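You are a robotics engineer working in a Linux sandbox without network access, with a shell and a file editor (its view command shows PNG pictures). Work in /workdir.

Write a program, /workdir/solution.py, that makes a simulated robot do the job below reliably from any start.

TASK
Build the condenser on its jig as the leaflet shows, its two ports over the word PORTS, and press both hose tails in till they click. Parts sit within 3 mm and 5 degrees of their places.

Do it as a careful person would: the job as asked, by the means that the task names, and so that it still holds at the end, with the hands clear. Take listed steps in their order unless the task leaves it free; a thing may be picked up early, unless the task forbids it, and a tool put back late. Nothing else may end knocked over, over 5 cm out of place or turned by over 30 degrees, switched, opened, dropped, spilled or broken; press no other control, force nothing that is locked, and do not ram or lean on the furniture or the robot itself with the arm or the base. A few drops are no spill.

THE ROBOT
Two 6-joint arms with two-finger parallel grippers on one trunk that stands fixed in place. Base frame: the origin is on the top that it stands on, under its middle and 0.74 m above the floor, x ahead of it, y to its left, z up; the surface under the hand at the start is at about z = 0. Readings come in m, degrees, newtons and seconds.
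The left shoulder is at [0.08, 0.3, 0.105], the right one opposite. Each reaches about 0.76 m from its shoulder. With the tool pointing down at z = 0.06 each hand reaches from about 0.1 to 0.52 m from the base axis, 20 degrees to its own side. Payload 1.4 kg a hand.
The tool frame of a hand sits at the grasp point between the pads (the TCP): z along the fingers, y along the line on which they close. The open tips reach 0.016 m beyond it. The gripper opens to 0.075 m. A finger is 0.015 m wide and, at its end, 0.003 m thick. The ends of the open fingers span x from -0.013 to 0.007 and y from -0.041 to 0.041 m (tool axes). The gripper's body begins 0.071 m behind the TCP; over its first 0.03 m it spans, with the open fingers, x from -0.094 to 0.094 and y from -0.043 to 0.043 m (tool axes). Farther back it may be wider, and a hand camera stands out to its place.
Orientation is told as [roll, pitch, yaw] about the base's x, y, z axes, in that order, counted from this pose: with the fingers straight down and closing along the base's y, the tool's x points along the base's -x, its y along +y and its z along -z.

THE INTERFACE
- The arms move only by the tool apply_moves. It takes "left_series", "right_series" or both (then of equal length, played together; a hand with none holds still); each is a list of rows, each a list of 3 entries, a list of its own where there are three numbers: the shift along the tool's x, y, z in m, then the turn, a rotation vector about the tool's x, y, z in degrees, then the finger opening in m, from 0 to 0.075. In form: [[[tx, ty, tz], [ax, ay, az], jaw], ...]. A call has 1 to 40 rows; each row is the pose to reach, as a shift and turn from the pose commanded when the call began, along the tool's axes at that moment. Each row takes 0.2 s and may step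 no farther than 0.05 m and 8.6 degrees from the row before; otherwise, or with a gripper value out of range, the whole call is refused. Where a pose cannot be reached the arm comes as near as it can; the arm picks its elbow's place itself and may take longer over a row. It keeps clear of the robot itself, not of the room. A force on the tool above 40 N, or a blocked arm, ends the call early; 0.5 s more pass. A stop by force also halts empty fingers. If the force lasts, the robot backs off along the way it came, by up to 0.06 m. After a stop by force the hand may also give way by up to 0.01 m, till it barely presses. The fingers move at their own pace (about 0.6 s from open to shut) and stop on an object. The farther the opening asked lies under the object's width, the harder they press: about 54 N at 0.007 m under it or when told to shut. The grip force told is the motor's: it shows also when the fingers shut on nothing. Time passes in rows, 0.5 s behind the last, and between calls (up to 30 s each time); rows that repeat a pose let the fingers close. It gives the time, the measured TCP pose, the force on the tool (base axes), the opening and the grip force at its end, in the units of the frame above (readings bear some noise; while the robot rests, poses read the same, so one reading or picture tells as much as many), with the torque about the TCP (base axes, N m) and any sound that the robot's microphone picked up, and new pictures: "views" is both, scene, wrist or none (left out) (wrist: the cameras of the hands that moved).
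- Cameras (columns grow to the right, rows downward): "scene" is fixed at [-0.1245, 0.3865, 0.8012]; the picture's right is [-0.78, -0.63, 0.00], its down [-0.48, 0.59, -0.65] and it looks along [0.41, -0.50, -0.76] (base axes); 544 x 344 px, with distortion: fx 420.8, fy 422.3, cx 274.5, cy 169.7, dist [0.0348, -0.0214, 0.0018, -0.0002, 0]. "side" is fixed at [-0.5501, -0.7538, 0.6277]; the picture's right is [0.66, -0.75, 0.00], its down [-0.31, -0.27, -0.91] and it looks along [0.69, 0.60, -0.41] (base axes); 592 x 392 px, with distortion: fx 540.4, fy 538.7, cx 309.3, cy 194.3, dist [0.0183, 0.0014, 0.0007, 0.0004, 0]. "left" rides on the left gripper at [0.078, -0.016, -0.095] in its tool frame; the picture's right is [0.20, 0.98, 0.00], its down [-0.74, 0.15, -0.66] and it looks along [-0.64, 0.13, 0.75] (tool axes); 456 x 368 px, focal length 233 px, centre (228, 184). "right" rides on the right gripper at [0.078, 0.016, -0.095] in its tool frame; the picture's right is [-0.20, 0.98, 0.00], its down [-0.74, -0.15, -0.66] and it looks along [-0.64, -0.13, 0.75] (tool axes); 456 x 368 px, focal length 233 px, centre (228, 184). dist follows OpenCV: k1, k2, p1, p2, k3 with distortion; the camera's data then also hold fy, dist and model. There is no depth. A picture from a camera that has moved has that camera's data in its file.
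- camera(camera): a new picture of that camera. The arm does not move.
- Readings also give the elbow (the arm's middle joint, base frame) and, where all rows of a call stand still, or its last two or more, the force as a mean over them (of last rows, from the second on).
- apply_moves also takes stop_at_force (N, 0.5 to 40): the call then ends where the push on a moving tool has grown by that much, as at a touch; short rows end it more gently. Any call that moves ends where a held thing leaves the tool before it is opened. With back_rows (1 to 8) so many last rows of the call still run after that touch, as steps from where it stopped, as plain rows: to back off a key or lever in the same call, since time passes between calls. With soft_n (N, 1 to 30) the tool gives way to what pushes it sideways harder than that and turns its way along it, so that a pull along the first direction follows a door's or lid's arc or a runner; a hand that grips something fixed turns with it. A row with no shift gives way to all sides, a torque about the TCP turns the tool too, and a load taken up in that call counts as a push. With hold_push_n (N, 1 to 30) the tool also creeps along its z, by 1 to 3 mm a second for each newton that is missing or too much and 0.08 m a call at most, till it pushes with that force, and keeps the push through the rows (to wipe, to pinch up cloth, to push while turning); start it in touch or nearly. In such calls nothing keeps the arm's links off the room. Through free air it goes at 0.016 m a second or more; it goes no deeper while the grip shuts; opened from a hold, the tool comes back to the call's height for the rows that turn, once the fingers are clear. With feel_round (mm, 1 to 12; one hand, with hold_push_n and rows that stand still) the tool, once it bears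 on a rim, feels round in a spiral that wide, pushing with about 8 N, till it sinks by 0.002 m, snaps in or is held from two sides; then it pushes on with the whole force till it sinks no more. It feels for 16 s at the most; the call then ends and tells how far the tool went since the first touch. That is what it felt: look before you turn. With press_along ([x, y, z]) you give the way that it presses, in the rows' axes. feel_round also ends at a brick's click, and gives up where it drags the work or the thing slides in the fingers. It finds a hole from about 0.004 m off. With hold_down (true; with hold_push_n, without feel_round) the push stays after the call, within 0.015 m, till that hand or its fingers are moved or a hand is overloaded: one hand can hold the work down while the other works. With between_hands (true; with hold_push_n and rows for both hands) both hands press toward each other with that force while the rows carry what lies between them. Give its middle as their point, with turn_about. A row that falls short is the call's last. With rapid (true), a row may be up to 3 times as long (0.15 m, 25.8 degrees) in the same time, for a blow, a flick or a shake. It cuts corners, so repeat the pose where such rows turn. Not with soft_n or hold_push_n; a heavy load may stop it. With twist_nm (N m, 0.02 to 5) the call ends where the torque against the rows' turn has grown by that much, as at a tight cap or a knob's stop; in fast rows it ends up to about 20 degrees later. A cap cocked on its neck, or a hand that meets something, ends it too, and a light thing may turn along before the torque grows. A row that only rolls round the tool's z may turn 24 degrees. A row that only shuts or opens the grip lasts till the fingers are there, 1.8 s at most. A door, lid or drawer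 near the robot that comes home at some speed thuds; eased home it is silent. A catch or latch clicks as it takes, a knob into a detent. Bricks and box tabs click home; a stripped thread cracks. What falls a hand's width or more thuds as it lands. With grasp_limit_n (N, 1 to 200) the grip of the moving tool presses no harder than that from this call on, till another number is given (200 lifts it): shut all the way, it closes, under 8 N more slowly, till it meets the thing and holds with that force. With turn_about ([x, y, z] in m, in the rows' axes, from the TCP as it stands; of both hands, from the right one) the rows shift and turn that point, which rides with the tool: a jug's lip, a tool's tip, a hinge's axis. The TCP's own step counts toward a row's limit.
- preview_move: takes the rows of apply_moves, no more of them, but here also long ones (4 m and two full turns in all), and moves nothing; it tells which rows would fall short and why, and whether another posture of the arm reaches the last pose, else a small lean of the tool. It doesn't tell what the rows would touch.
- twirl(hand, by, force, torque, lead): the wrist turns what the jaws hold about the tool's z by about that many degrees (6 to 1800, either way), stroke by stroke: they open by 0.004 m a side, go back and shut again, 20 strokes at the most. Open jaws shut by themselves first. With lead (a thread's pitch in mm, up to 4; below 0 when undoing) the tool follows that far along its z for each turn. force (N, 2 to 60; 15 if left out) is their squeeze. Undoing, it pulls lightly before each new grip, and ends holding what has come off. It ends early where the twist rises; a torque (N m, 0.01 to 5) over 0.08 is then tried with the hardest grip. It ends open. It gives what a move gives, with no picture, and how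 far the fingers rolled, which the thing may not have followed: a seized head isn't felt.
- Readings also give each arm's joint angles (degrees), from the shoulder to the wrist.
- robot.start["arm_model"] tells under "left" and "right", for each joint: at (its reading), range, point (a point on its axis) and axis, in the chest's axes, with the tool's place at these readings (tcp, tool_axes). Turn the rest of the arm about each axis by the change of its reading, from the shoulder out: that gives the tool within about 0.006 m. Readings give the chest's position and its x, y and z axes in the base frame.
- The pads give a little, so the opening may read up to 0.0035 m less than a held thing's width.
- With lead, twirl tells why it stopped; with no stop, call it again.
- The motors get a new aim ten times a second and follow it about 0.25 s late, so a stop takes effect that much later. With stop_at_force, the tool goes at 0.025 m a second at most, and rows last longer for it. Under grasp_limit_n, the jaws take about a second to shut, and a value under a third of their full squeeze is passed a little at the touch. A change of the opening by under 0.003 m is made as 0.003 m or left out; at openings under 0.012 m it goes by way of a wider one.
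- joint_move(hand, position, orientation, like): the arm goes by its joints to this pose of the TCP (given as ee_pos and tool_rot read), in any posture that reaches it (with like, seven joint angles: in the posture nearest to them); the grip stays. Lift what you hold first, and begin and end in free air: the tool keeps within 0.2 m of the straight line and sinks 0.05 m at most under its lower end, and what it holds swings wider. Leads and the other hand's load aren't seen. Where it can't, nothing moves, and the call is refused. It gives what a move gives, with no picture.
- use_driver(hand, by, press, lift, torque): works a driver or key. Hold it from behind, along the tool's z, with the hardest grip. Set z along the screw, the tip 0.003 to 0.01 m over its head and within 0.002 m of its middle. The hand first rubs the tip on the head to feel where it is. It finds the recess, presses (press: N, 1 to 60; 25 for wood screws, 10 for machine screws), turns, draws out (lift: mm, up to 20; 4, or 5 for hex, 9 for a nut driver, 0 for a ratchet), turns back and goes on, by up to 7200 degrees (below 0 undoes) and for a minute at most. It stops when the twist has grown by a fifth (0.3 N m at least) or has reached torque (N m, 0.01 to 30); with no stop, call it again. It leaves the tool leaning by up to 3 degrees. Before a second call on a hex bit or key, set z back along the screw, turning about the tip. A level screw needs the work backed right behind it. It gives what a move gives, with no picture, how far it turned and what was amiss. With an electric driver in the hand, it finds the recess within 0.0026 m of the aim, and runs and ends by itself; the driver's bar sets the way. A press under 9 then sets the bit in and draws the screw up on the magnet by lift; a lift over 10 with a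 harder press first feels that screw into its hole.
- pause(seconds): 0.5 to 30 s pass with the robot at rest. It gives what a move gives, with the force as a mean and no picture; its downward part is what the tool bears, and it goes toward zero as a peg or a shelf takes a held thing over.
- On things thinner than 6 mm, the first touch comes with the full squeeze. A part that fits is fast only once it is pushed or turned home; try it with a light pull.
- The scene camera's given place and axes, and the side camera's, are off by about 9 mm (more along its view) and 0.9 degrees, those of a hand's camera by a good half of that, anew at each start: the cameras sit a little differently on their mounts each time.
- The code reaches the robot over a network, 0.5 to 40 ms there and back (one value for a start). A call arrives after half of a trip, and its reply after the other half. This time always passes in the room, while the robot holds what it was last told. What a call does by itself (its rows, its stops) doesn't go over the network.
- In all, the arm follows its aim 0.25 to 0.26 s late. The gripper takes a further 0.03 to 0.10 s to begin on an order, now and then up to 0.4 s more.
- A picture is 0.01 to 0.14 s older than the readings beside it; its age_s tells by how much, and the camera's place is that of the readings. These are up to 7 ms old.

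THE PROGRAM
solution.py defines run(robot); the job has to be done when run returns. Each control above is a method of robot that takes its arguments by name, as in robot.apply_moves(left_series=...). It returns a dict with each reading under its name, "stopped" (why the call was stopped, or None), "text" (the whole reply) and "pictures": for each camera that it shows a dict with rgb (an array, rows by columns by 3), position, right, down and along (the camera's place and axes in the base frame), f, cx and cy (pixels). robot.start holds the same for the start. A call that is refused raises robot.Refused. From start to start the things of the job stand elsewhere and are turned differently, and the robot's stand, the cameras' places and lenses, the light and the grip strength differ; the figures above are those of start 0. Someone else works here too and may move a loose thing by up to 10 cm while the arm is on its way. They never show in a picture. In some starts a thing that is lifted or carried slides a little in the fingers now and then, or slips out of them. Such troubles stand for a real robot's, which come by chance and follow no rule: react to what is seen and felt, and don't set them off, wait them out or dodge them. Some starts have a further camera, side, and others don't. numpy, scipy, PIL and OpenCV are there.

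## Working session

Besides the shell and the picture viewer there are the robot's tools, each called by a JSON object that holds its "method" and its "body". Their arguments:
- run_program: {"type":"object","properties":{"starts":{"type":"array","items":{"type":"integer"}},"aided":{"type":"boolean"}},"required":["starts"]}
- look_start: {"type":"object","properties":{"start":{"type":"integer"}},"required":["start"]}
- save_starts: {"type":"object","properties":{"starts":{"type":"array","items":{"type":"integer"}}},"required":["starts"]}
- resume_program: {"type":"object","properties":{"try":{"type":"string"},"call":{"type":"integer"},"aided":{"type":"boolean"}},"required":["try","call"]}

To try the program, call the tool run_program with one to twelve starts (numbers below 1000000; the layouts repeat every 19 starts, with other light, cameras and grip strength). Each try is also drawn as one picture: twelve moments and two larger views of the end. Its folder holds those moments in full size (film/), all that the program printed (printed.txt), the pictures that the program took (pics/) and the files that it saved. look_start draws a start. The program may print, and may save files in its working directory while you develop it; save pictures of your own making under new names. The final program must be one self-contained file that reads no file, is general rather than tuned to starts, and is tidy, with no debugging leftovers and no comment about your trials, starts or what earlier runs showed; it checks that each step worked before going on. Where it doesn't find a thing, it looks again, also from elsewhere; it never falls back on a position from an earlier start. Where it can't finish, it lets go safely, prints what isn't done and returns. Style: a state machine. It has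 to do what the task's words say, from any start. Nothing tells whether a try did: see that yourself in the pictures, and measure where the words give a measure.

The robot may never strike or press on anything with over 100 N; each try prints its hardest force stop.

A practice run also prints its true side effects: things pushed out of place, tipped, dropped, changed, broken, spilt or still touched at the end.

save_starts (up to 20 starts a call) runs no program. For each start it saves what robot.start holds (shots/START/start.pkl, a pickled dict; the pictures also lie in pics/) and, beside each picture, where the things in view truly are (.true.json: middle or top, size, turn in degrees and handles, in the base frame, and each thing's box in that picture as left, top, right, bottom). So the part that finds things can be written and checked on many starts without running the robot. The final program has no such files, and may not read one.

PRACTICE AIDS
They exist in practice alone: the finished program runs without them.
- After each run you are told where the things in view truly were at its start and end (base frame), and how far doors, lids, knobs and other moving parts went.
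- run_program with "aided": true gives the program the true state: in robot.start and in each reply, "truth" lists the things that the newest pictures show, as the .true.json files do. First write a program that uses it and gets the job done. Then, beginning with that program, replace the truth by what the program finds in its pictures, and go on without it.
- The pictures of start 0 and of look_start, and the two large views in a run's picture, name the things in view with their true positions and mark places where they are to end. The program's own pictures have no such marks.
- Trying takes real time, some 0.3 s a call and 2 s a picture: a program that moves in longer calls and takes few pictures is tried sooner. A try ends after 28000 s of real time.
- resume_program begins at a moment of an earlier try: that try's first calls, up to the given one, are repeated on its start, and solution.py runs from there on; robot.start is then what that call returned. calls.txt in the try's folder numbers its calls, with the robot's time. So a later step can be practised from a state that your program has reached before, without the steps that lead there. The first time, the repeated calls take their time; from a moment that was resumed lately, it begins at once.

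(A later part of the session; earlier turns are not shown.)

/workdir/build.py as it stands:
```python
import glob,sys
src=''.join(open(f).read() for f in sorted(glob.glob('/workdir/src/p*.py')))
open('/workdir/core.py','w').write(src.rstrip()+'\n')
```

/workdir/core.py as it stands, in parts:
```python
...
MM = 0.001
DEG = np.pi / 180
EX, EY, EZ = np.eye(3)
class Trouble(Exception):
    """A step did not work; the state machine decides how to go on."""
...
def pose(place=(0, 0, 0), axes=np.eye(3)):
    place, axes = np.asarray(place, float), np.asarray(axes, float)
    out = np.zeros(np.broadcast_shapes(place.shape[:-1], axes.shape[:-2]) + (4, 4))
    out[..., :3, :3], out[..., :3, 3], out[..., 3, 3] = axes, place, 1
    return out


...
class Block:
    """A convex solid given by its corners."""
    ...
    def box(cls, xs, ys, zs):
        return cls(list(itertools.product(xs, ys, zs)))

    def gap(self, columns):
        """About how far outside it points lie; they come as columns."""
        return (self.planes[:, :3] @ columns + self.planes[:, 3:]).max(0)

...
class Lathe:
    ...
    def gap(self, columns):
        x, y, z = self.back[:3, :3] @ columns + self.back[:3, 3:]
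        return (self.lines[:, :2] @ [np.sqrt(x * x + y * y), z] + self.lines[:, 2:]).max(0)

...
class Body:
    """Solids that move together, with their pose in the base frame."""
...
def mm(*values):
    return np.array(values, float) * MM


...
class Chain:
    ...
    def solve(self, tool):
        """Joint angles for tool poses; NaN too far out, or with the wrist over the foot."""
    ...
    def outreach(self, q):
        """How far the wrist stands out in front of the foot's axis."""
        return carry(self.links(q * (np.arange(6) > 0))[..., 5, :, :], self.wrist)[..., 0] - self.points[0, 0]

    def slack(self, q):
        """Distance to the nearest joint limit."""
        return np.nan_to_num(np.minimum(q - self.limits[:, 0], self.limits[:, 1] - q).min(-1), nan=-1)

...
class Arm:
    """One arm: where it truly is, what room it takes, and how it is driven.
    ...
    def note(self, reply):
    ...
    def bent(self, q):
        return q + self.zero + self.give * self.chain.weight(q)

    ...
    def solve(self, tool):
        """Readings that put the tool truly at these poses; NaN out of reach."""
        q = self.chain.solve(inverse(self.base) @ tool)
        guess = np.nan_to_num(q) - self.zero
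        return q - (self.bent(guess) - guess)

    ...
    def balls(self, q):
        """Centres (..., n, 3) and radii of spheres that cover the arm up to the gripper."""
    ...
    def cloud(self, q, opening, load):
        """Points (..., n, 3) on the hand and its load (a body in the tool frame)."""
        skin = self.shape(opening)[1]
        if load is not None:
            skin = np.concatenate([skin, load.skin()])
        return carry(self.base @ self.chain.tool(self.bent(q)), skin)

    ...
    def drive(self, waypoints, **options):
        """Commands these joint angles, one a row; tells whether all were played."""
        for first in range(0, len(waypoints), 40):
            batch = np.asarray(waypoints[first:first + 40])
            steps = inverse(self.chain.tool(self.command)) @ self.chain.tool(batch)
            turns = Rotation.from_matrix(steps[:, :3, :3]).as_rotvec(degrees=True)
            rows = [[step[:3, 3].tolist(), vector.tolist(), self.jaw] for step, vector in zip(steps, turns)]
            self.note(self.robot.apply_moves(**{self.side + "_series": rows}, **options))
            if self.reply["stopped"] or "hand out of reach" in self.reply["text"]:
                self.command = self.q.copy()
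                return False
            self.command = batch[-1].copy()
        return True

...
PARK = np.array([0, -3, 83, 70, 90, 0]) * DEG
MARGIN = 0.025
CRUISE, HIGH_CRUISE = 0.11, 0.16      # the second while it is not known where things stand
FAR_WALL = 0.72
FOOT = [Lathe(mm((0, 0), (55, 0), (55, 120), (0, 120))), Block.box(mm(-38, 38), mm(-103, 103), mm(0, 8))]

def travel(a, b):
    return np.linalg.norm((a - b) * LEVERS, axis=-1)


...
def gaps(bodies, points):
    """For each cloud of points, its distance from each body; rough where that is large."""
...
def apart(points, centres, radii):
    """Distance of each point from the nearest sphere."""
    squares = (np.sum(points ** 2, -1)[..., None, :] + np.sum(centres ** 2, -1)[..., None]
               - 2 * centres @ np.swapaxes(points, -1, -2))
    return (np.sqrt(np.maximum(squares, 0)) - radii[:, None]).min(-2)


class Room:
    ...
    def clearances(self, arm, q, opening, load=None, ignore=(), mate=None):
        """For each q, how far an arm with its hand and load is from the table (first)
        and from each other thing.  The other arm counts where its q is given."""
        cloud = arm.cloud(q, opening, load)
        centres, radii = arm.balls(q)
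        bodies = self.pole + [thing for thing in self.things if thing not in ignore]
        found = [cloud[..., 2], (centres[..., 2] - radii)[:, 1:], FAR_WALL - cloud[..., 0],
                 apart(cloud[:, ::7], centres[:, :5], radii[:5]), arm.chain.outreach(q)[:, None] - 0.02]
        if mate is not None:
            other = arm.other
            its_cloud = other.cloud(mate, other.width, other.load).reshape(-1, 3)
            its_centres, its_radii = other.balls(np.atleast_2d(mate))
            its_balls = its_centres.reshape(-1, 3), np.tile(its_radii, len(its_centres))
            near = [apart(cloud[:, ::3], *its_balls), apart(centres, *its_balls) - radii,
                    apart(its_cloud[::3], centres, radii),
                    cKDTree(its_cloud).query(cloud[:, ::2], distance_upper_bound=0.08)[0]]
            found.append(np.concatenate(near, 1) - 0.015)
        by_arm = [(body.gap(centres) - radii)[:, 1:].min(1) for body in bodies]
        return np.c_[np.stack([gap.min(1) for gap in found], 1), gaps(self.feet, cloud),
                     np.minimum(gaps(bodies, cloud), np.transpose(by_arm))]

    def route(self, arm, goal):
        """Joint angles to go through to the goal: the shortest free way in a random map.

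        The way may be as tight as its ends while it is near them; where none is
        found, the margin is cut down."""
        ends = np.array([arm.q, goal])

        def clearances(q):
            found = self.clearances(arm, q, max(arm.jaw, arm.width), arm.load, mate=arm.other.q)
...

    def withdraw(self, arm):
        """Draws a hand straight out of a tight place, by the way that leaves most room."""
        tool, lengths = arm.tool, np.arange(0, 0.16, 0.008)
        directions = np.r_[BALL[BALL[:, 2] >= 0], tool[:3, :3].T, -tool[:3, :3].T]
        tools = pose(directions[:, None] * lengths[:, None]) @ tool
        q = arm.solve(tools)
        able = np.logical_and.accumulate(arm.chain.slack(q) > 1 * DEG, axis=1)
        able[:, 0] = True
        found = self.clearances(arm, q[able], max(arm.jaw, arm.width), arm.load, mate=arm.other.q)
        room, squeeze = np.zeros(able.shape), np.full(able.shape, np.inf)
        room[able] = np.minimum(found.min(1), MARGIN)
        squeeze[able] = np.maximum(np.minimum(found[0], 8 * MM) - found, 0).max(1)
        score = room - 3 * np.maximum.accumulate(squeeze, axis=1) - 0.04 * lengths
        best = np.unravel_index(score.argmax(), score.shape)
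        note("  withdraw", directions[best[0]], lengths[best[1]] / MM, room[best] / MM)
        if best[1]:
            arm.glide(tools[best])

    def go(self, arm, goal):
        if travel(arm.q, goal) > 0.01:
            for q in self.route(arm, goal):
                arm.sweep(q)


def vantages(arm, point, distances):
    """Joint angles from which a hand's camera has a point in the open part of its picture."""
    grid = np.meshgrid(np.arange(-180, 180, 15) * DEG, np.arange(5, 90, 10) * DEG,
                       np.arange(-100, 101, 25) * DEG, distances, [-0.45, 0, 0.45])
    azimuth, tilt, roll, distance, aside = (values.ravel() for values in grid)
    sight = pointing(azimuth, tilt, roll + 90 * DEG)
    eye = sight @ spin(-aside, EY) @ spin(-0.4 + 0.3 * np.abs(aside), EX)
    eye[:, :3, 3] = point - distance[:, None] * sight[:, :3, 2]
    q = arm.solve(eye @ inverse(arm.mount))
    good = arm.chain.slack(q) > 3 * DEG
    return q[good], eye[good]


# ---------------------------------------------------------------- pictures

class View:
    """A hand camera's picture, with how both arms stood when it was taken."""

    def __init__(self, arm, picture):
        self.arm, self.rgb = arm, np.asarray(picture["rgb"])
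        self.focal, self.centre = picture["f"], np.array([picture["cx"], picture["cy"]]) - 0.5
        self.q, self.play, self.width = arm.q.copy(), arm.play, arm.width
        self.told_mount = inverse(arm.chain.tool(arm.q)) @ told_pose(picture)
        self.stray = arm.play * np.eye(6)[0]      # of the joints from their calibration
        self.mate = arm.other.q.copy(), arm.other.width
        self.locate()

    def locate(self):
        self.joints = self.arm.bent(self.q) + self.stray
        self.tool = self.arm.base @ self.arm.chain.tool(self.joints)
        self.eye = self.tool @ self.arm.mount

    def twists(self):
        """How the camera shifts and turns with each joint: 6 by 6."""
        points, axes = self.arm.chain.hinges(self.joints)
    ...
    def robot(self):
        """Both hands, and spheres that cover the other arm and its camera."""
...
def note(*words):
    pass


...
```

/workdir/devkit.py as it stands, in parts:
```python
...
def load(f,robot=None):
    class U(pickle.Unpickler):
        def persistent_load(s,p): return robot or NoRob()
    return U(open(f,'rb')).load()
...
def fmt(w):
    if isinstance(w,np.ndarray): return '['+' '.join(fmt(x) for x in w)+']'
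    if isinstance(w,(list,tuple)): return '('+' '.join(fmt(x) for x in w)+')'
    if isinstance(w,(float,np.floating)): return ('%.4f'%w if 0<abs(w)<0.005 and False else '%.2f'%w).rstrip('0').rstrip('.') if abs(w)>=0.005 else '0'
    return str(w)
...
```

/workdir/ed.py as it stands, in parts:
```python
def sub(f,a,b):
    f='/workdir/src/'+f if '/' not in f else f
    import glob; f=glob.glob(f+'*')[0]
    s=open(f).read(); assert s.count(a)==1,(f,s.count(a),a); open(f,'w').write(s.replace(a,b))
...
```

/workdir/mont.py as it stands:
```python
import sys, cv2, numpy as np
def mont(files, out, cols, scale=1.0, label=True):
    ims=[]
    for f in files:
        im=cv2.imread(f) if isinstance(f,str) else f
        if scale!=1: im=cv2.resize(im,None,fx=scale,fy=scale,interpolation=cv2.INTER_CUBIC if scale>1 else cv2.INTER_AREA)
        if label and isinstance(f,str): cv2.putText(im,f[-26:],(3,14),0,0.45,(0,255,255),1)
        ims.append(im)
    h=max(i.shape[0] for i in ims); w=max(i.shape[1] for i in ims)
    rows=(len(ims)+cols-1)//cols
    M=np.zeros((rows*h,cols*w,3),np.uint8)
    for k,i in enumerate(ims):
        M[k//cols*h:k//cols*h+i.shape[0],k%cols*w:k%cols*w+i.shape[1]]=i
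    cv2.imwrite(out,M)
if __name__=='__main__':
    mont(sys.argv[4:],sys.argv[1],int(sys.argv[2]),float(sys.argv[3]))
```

```bash
cd /workdir && cat > t36.py <<'E'
from devkit import *
class Robot: pass
job,out=load('runs/029_start0/prev.pkl'); arms={a.side:a for a in job.arms}
Q=np.array([q for _,q,_ in out]); bad=np.array(['no clear posture' in t for _,_,t in out]); ok=np.array(['every row' in t for _,_,t in out])
F=[];H=[]
for s,q,t in out:
    a=arms[s]; cloud=a.cloud(q[None],0.045,None); c,r=a.balls(q[None])
    foot=gaps(job.room.feet,cloud).min()
    up=apart(cloud,c[:,:5],r[:5]).min()
    # wrist balls vs upper arm/foot
    w=(apart(c[:,9:],c[:,:5],r[:5])-r[9:]).min(); wf=min((b.gap(c[0,9:])-r[9:]).min() for b in job.room.feet)
    fore=apart(cloud,c[:,5:9],r[5:9]).min()
    F.append([up,foot,w,wf,fore,a.chain.outreach(q)])
F=np.array(F)*1000
m=F[:,:2].min(1)
for lo in range(-10,50,5):
    s=(m>=lo)&(m<lo+5); print(lo,s.sum(),bad[s].sum(),ok[s].sum())
i=np.flatnonzero(bad&(m>12))
for k in i[np.argsort(-m[i])][:40]: print(out[k][0][0],np.round(Q[k]/DEG),np.round(F[k]),'body' in out[k][2])
E
python3 t36.py
```

```text
-10 53 35 15
-5 57 33 18
0 79 36 35
5 83 27 37
10 66 16 40
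15 81 15 52
20 79 5 53
25 75 2 59
30 70 3 57
35 89 1 63
40 81 0 65
45 49 0 39
r [-59. -14. 162. -21. 168. -30.] [ 42.  37.  24.  37. 125. 197.] True
r [ 19.   6. 155.  74.  16.  33.] [ 32.  33.  13.  28.  27. 123.] False
l [ 39. -48. 167.  50.  13.  49.] [ 31.  31. -20. -15.  38.  81.] False
l [ 36. -50. 167.  53.  15.  60.] [ 30.  32. -22. -17.  40.  77.] False
l [109. -27. 165.  58. 173. -93.] [ 30.  27. -20.  -8.  45.  88.] False
r [ 56. -59. 159.  46. 145.  51.] [ 28.  26.  22.  22. 144.  87.] True
l [ -43.   -3.  160.   40.  166. -103.] [ 48.  24.  25.  38.  64. 135.] False
r [101.  16. 153.  77. 163. -32.] [ 23.  29.  21.   9.  31. 131.] False
l [-59.  -1. 169. -27. 168. -39.] [ 25.  21.  -1.  23. 120. 170.] True
r [-51.  11. 134.  76. 107. -34.] [ 20.  25.  68.  49.  92. 213.] True
l [-14. -11. 161.  83. 172. -71.] [ 25.  20. -17. -10.  27.  86.] False
r [ 92.  11. 140.  56. 171. -13.] [ 20.  44.  74.  64.  81. 206.] True
l [ 30.   8. 171.  78.   9.  77.] [ 19.  21. -63. -48.  59.  47.] False
l [ 33. -28. 155.  22.  43. -19.] [ 17.  18.  39.  70. 172. 166.] True
r [ 57. -30. 169.  -3.  31.  13.] [ 28.  17.  -2.  20. 157. 144.] True
l [-68. -54. 166.  59. 148. 114.] [ 17.  17. -23. -13. 125.  68.] False
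r [ 54. -51. 167.  10.  98.  24.] [ 55.  17.   7.  26. 198. 122.] True
l [ 19. -48. 165.  55. 152. -38.] [ 17.  20. -18. -12.  71.  79.] True
l [ -2. -54. 170.  68. 169. -45.] [ 17.  20. -51. -30.  25.  48.] True
r [-28. -33. 164.  84.  12.  41.] [ 23.  16. -33. -13.  17.  57.] True
l [ -34.   -9.  166.   55.  171. -101.] [ 30.  16. -18.  -3.  59.  92.] False
r [ 64. -50. 163.  60.  32.  46.] [ 16.  18. -14.  -7.  64.  76.] False
r [ 87. -12. 172.  85. 166. -75.] [ 17.  16. -65. -38.  38.  39.] False
r [  9. -47. 165.  84.  12.  74.] [ 23.  16. -36. -14.  60.  44.] False
r [-66.   9. 134.  59.  32. -54.] [ 15.  23.  86.  66. 131. 227.] True
l [  31.  -23.  160.   77.  163. -110.] [ 17.  15. -13. -11.  94.  85.] False
l [-47. -43. 171.  67. 166. -96.] [ 21.  15. -56. -39.  66.  50.] False
l [ -65.   -8.  143.   73.   21. -104.] [ 47.  14.  64.  69.  95. 165.] True
r [-45. -30. 157.  27.  52. -43.] [ 36.  14.  36.  58. 178. 154.] True
l [ 53. -59. 169.   5.  86.   6.] [ 48.  13.  -0.  20. 199. 112.] True
r [ 16. -37. 171.  54.  15.  23.] [ 13.  16. -41. -27.  50.  69.] True
l [ 31.   6. 132.  78.  69.   8.] [ 12.  26.  72.  72.  87. 211.] True
l [ 76.  14. 158.  76.  17.  49.] [ 21.  12.   1. -11.  32. 111.] False
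```

```bash
cd /workdir && ls runs/028_start8/fit/*.jpg | tail -32 | head -12 | tr '\n' ' '; sed -n 202,274p runs/028_start4/log.txt | cut -c1-150 | grep -v "route 1" | head -50; ls runs/028_start4/fit/*.jpg | tail -26 | xargs -n1 basename | tr '\n' ' '
```

```text
runs/028_start8/fit/0306_046.jpg runs/028_start8/fit/0321_047.jpg runs/028_start8/fit/0326_048.jpg runs/028_start8/fit/0329_049.jpg runs/028_start8/fit/0332_050.jpg runs/028_start8/fit/0335_051.jpg runs/028_start8/fit/0396_052.jpg runs/028_start8/fit/0399_053.jpg runs/028_start8/fit/0402_054.jpg runs/028_start8/fit/0406_055.jpg runs/028_start8/fit/0411_056.jpg runs/028_start8/fit/0417_057.jpg the jacket right (80 40) 0.8 True
> reach 352 994
  seen [0.56 231] [0.64 0.09 0.76 0.02 -0.24 0.46]
  seen [0.6 327] [0.14 0.04 0.27 0.05 0.01 -0.3]
  seen [0.51 363] [-1.39 -0.27 0.48 0.07 0 -0.12]
> take 366 1019
  width 53.3
> bring 368 1025
  held ([0.17 334]) () [2.29 0.33 -0.68 -0.19 0.45 0.14] 
  place 0.4 fall 0
> insert 371 1034
  held ([0.35 331] [0.31 126]) (0.42 0.03 0.01 0.55 0.52 0.46) [5.43 -0.07 -4.11 -0.44 0.83 0.27] 
  miss [0.72 5.76 142.5 -1.19 1.62 -0.56]
  held ([0.3 329] [0.29 152]) (0.38 0 0 0.38 0.39 0.45) [0.81 -0.35 -1.26 0 0.11 -0.27] 
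  miss [3.97 0.96 113.41 1.18 -1.2 0.13]
  held ([0.3 320] [0.3 147]) (0.38 0 0 0.36 0.34 0.46) [0.63 0.05 1.05 -0.46 -0.31 -0.46] 
  miss [3.71 1.25 118.34 0.37 -0.37 1.09]
  held ([0.32 311] [0.3 135]) (0.35 0.01 0.01 0.34 0.35 0.46) [0.43 -0.06 0.66 -0.07 -0.14 -0.27] 
  miss [-1.53 -2.39 119.82 0.13 0.16 0.22]
  held ([0.32 311] [0.3 134]) (0.35 0.01 0.03 0.33 0.35 0.49) [0.52 0.02 0.43 -0.16 0.38 -0.05] 
  miss [-0.11 -0.14 120.08 -0.05 -0.35 0.06]
  held ([0.32 311] [0.28 138]) (0.36 0 0 0.37 0.39 0.48) [-0.03 0 0 -0.1 -0.02 -0.11] 
  miss [0.13 0.78 116.86 -0.03 -0.13 -0.05]
  stir 106 0.98 -> [0.2 1.13 105.89 0.27 -0.22 -0.03] [0.5 0.9 -2]
  stir 93.89 1 -> [-0.13 0.62 93.79 0.12 -0.12 0.02] [1.1 -0.3 -1.8]
  stir 81.79 1 -> [0.55 -0.39 81.4 -0.03 -0.12 0.03] [0.5 -1 -2.1]
  stir 69.4 1 -> [0.5 0.45 67.74 0.28 -0.32 0.15] [0 0.6 -2]
  stir 55.74 1 -> [-0.02 -0.29 57.1 0.05 -0.02 0.07] [-0.9 0.4 -2.8]
  stir 45.1 1 -> [-0.3 -0.38 43.71 0.12 -0.13 0.18] [-0.5 -0.4 -1.9]
  stir 31.71 1 -> [-4.18 -1.1 42.16 -0.49 1.27 0.21] [-0.6 -0.7 3.1]
  stir 30.16 1 -> [-4.81 -1 41.94 -0.49 1.47 0.27] [-3.6 -1 4.9]
  held ([0.22 265] [0.06 249]) (0.46 0.57 0 0.02 0.09 0.43) [1.99 -0.14 -2.88 0.12 1.61 -0.17] 
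  miss [-7.95 -3.76 44.45 -1.27 1.96 0.07]
  held ([0.2 262] [0.14 194]) (0.43 0.88 0 0.03 0.07 0.44) [4.05 -0.93 -5.45 0.39 3.51 -0.47] 
  miss [-2.6 -5.87 35.82 -1.19 -0.25 -0.18]
  held ([0.21 239] [0.04 137]) (0.45 0.6 0 0.01 0.08 0.43) [0.35 -0.51 -1 0.43 0.8 -0.6] 
  miss [-15.49 -5.64 29.91 -0.95 2.51 -0.99]
  held ([0.21 246] [0.04 159]) (0.45 0.66 0 0.04 0.12 0.4) [0 -1.04 0.12 0.58 -0.53 -0.63] 
  miss [-12.85 -7.99 24.08 -0.57 3.5 -0.5]
  stir 7 0.98 -> [-13.77 -9.74 20.73 -1.56 3.34 0.07] [-7.2 -5.9 25.9]
  held ([0.21 244] [0.03 149]) (0.44 0.09 0 0.03 0.2 0.42) [-0.13 -1.51 0.47 0.76 -0.42 -0.77] 
  miss [-11.05 -2.79 20.95 -0.52 2.22 -0.75]
  held ([0.19 257] [0.08 197]) (0.43 0.11 0 0.05 0.05 0.43) [0.57 -0.28 -0.94 0.08 0.86 -0.32] 
  miss [-7.63 -3.96 21.28 -0.83 1.03 -0.34]
  held ([0.16 311] [0.08 194]) (0.44 0.11 0 0.1 0.05 0.44) [-0.49 -0.02 0.13 -0.08 -0.27 -0.14] 
  miss [-7.14 -0.89 21.29 -0.51 0.93 -0.43]
  held ([0.17 304] [0.08 191]) (0.48 0.01 0 0 0.06 0.35) [1.8 0.72 -1.15 -0.32 1.8 0.29] 
  miss [-4.93 0.03 14.71 0.4 -1.37 0.32]
  stir 7 2.47 -> [-9.11 -0.08 13.77 -0.39 2.2 -0.74] [7 -6.2 19]
  held ([0.15 308] [0.15 177]) (0.46 0 0 0 0 0.32) [2.45 -0.85 -4.25 0.39 1.86 -0.26] 
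0357_041.jpg 0360_042.jpg 0364_043.jpg 0369_044.jpg 0374_045.jpg 0380_046.jpg 0386_047.jpg 0392_048.jpg 0395_049.jpg 0400_050.jpg 0416_051.jpg 0422_052.jpg 0428_053.jpg 0434_054.jpg 0441_055.jpg 0447_056.jpg 0453_057.jpg 0459_058.jpg 0466_059.jpg 0472_060.jpg 0478_061.jpg 0484_062.jpg 0491_063.jpg 0497_064.jpg 0503_065.jpg 0510_066.jpg 
```

```bash
cd /workdir && python3 mont.py v/a.png 2 0.7 runs/028_start8/fit/0402_054.jpg runs/028_start8/fit/0406_055.jpg runs/028_start4/fit/0364_043.jpg runs/028_start4/fit/0369_044.jpg && python3 mont.py v/b.png 1 0.7 runs/028_start4/fit/0400_050.jpg runs/028_start4/fit/0416_051.jpg && echo ok
```

```text
ok
```

View /workdir/v/a.png

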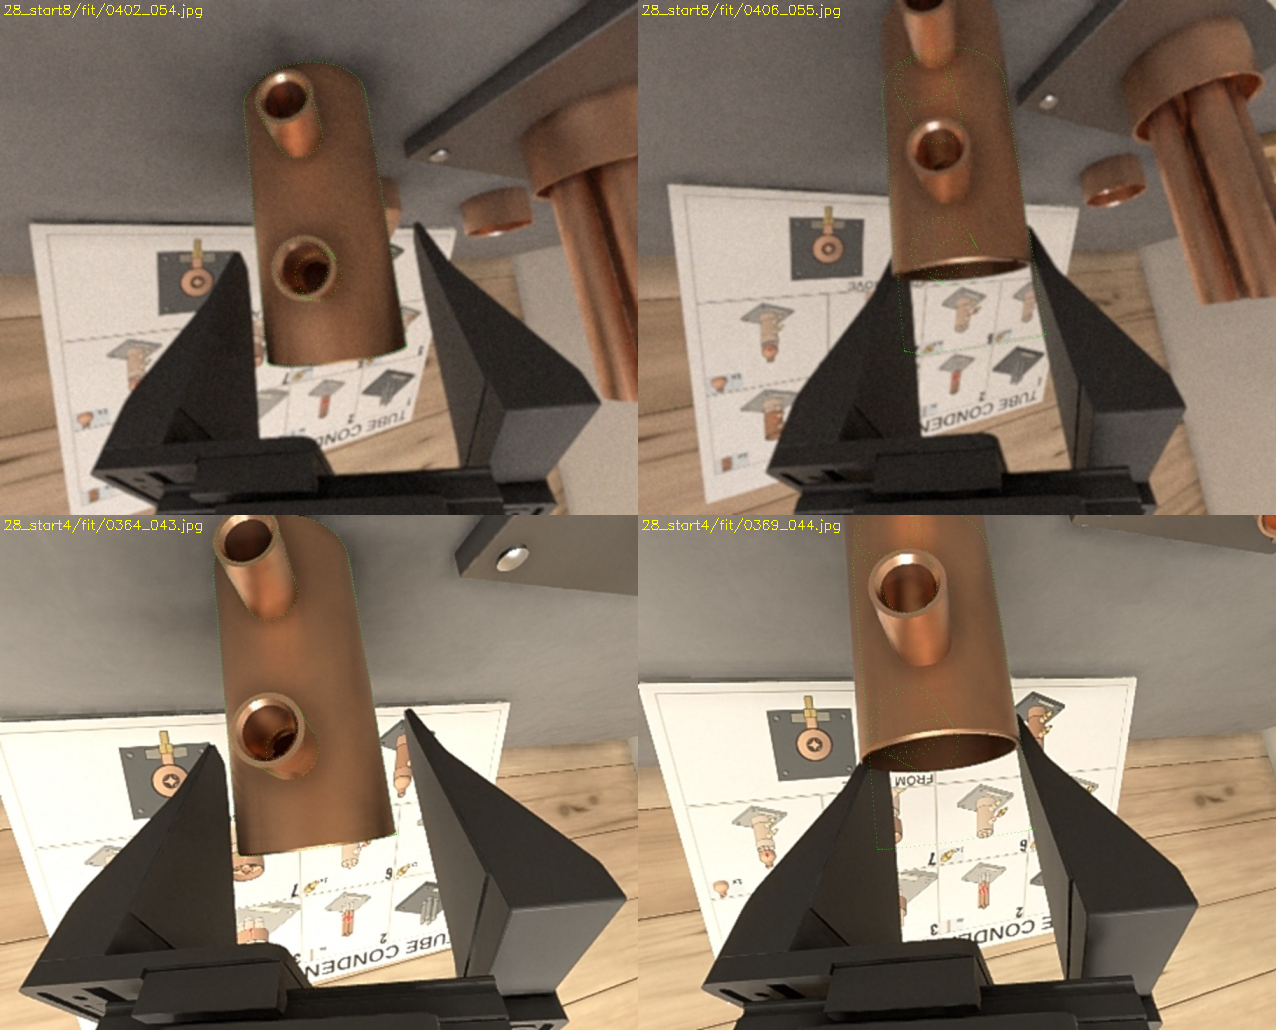

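View /workdir/v/b.png

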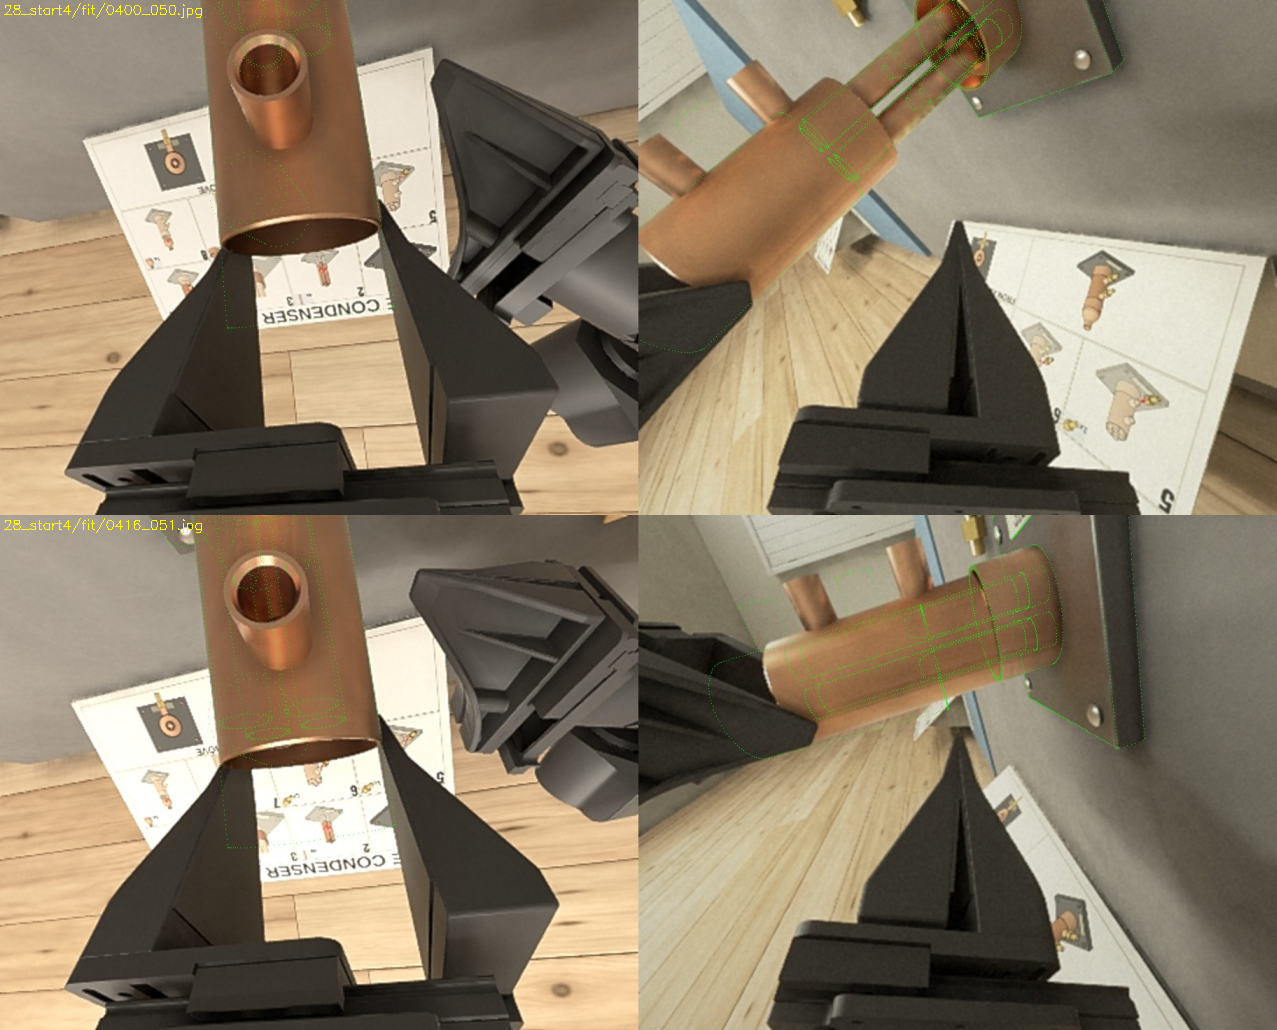

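```bash
cd /workdir && cat >> t36.py <<'E'
print('----')
def feat(a,q):
    cloud=a.cloud(q[None],0.045,None); c,r=a.balls(q[None])
    return np.array([apart(cloud,c[:,:5],r[:5]).min(),gaps(job.room.feet,cloud).min(),(apart(c[:,9:],c[:,:5],r[:5])-r[9:]).min(),min((b.gap(c[0,9:])-r[9:]).min() for b in job.room.feet)])*1000
print(feat(arms['right'],np.array([-36.6,-35.1,151.1,55.0,50.7,-73.1])*DEG))
s0=m>20
for j in (2,3):
  for lo in range(-40,50,10):
    s=s0&(F[:,j]>=lo)&(F[:,j]<lo+10); print(j,lo,s.sum(),bad[s].sum(),ok[s].sum())
E
python3 t36.py | sed -n '/----/,$p'; python3 - <<'E'
import pickle,glob,numpy as np
for d in ['023_start0','025_start0','022_start0','026_start0','028_start3','028_start7']:
    c=pickle.load(open(f'/workdir/runs/{d}/calls.pkl','rb'))
    q=np.array([o['right_joint angles'] for _,_,o in c]); print(d,q[q[:,3].argmax()])
E
```

```text
----
[19.58 33.14 41.54 33.14]
2 -40 0 0 0
2 -30 3 2 1
2 -20 7 2 4
2 -10 26 1 12
2 0 21 0 14
2 10 16 1 12
2 20 30 4 17
2 30 37 0 28
2 40 33 0 28
3 -40 0 0 0
3 -30 0 0 0
3 -20 3 2 1
3 -10 7 2 1
3 0 16 1 8
3 10 21 0 14
3 20 29 3 20
3 30 32 2 21
3 40 39 1 30
023_start0 [ 62.2 -47.4   0.  166.7   5.5  91.6  72.8]
025_start0 [ 50.7 -41.2   0.  163.9   3.3  81.   65.2]
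022_start0 [ 62.2 -47.4   0.  166.6   5.6  91.6  72.8]
026_start0 [ 31.6 -55.4   0.  166.3  17.9  66.9  54.9]
028_start3 [ -2.1 -26.6   0.  164.9  -1.2  38.3  32.3]
028_start7 [ 13.6 -21.1   0.  165.3 -16.3  46.7  51.3]
```

```bash
cd /workdir && cp -r src src_028 && cat ed.py && python3 - <<'E'
from ed import *
# ---- arm
sub('p3','''            self.note(self.robot.apply_moves(**{self.side + "_series": rows}, **options))
''','''            try:
                self.note(self.robot.apply_moves(**{self.side + "_series": rows}, **options))
            except self.robot.Refused as refusal:
                raise Trouble(f"a move was refused: {refusal}") from None
''')
# ---- room
sub('p4','FAR_WALL = 0.72\n','WALLS = Body("walls", [Block.box((0.72, 2), (-2, 2), (-1, 2)), Block.box((-2, 2), (0.53, 2), (-1, 2))])\nOWN_MARGIN = 0.017      # what the robot itself keeps between a hand and its arm\n')
between('p4','        bodies = self.pole + [thing','        if mate is not None:','''        bodies = [WALLS] + self.pole + [thing for thing in self.things if thing not in ignore]
        found = [cloud[..., 2], (centres[..., 2] - radii)[:, 1:], arm.chain.outreach(q)[:, None] - 0.02,
                 apart(cloud[:, ::3], centres[:, :5], radii[:5]) - OWN_MARGIN,
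                 apart(centres[:, 9:], centres[:, :5], radii[:5]) - radii[9:] + 0.008]
''')
sub('p4','gaps(self.feet, cloud),','gaps(self.feet, cloud) - OWN_MARGIN,')
between('p4','    def route(self, arm, goal):','    def withdraw(self','')
between('p4','    def go(self, arm, goal):','def vantages(','''    def go(self, arm, goal):
        """Takes an arm to some joint angles; where no way is found, it looks for a tighter one."""
        if travel(arm.q, goal) < 0.01:
            return
        for care in (1, 0.7, 0.5):
            route = Lane(self, arm, goal, care).route()
            if route is not None:
                note("  route", care, len(route))
                for q in route:
                    arm.sweep(q)
                return
        raise Trouble(f"the {arm.side} arm has no free way")


class Lane:
    """Where an arm may go on its way to a goal.  Near the way's ends it may be as tight as they are."""

    def __init__(self, room, arm, goal, care):
        self.room, self.arm, self.care, self.ends = room, arm, care, np.array([arm.q, goal])
        self.at_ends = self.clearances(self.ends)

    def clearances(self, q):
        arm = self.arm
        found = self.room.clearances(arm, q, max(arm.jaw, arm.width), arm.load, mate=arm.other.q)
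        return np.c_[found, found[:, 0] - self.room.cruise + MARGIN]

    def free(self, q):
        eased = self.at_ends - 2 * MM / self.care + 0.15 * self.care ** 2 * travel(q[:, None], self.ends)[..., None]
        return np.all(self.clearances(q) >= np.minimum(eased.min(1), self.care * MARGIN), axis=1)

    def advance(self, starts, goals):
        """How far (0 to 1) the arm gets from each start straight toward its goal."""
        steps = 0.012 / np.maximum(travel(starts, goals), 1e-6)
        done, going = np.zeros(len(starts)), np.arange(len(starts))
        while len(going):
            shares = np.minimum(done[going, None] + np.outer(steps[going], np.arange(1, 40 // len(going) + 3)), 1)
            q = starts[going, None] + shares[..., None] * (goals - starts)[going, None]
            free = np.logical_and.accumulate(self.free(q.reshape(-1, 6)).reshape(shares.shape), axis=1)
            done[going] = np.maximum(done[going], (shares * free).max(1))
            going = going[free[:, -1] & (shares[:, -1] < 1)]
        return done

    def aims(self, nodes):
        """Joint angles to try: straight out of a way's end at first, then at random."""
        arm, chance = self.arm, self.room.chance
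        if len(nodes) == 1:
            tool, steps = arm.base @ arm.chain.tool(arm.bent(nodes[0])), np.outer(mm(30, 60, 100, 150), EZ)
            aims = np.r_[arm.solve(pose(steps) @ tool), arm.solve(tool @ pose(-steps)), [PARK]]
        else:
            aims = np.zeros((0, 6))
        between = self.ends[0] + chance.uniform(size=(8, 1)) * (self.ends[1] - self.ends[0])
        between[:, 1] -= chance.uniform(0, 0.6, len(between))
        near = np.r_[between, nodes[chance.integers(len(nodes), size=14)], [PARK, PARK]]
        aims = np.r_[aims, near + chance.normal(size=near.shape) * chance.uniform(0.1, 0.45, (len(near), 1))]
        return aims[arm.chain.slack(aims) > 3 * DEG]

    def route(self):
        """Joint angles to go through, from two trees that grow toward each other; or None."""
        if self.advance(self.ends[:1], self.ends[1:])[0] == 1:
            return self.ends[1:]
        trees = [[end[None]] for end in self.ends]      # each branch is a way from its root

        def grow(tree, aims):
            tips = np.array([branch[-1] for branch in tree])
            nearest = travel(aims[:, None], tips).argmin(1)
            shares = self.advance(tips[nearest], aims)
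            reached = tips[nearest] + shares[:, None] * (aims - tips[nearest])
            branches = [np.r_[tree[k], [q]] for k, q in zip(nearest, reached)]
            tree += [branch for branch in branches if travel(*branch[-2:]) > 0.02]
            return branches, shares

        for side in (0, 1) * 8:
            branches = grow(trees[side], self.aims(np.array([branch[-1] for branch in trees[side]])))[0]
            if branches:
                mates, shares = grow(trees[1 - side], np.array([branch[-1] for branch in branches]))
                ways = [np.r_[a, b[-2::-1]][::1 - 2 * side] for a, b, share in zip(branches, mates, shares) if share == 1]
                if ways:
                    return self.shortened(min(ways, key=lambda way: travel(way[1:], way[:-1]).sum()))

    def shortened(self, way):
        way = np.concatenate([way[:1]] + [np.linspace(a, b, int(travel(a, b) / 0.1) + 2)[1:] for a, b in zip(way, way[1:])])
        route = []
        while len(way) > 1:
            reached = self.advance(np.tile(way[0], (len(way) - 1, 1)), way[1:]) == 1
            way = way[1 + np.flatnonzero(reached).max(initial=0):]
            route.append(way[0])
        return route


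''')
E
python3 build.py && cat > t31.py <<'E'
import os; os.environ['OMP_NUM_THREADS']=os.environ['OPENBLAS_NUM_THREADS']='1'
from devkit import *
core.note=lambda *w: print(*[fmt(x) for x in w])
job,name,n=load(sys.argv[1]); room=job.room
def sweep(s,q):
    print('  sweep',s.side,np.round(q/DEG),np.round(travel(s.q,q),2),round(time.time()-t,1)); s.q=q.copy(); s.command=q.copy()
def look(s): print('look',round(time.time()-t,1)); sys.exit()
Arm.sweep=sweep; Arm.look=look
t=time.time()
getattr(job,name)()
E
for f in 028_start1/st/0083_insert 028_start2/st/0085_insert 028_start4/st/0198_reach 028_start5/st/0112_verify; do echo $f; python3 t31.py runs/$f.pkl 2>&1 | tail -12; done
```

```text
def sub(f,a,b):
    f='/workdir/src/'+f if '/' not in f else f
    import glob; f=glob.glob(f+'*')[0]
    s=open(f).read(); assert s.count(a)==1,(f,s.count(a),a); open(f,'w').write(s.replace(a,b))
def between(f,a,b,new):
    import glob; f=glob.glob('/workdir/src/'+f+'*')[0]
    s=open(f).read(); assert s.count(a)==1,(f,s.count(a),a); i=s.index(a); j=s.index(b,i+1) if b else len(s); open(f,'w').write(s[:i]+new+s[j:])
028_start1/st/0083_insert
  route 1 4
  sweep left [ 82. -30. 138. -23. 125. -39.] 0.89 2.2
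  sweep left [ 81.   2. 129. -16. 124. -60.] 0.26 2.2
  sweep left [ 80.   5. 123. -10. 121. -61.] 0.06 2.2
  sweep left [ 80.  19. 124. -13. 123. -71.] 0.11 2.2
look 2.2
028_start2/st/0085_insert
  route 0.5 3
  sweep right [ 31. -46. 101.  76.  75.  11.] 0.44 9.6
  sweep right [ 83. -17. 128.  38. 102. -27.] 0.55 9.6
  sweep right [ 84.  11. 128.  41. 144.  -7.] 0.27 9.6
look 9.6
028_start4/st/0198_reach
  route 1 3
  sweep left [ 72.   1. 116.  22. 114. -12.] 0.2 1.9
  sweep left [ 54.  -4. 109.  42. 108.  -8.] 0.18 1.9
  sweep left [ 0. -3. 83. 70. 90.  0.] 0.48 1.9
  route 1 1
  sweep right [54. 32. 62. 31. 83. -6.] 0.46 2.0
look 2.0
028_start5/st/0112_verify
look 0.9
```

```bash
cd /workdir && for s in 3 4 6 7 8 9; do grep -E "^the |^a tube|seated" runs/028_start$s/log.txt | awk '/seated/{print name, $0; next}{name=$2" "$3}' | sed 's/  seated//' | cut -c1-80 | paste - - ; done | column -t -s $'\t' | cut -c1-170
```

```text
bash: column: command not found
```

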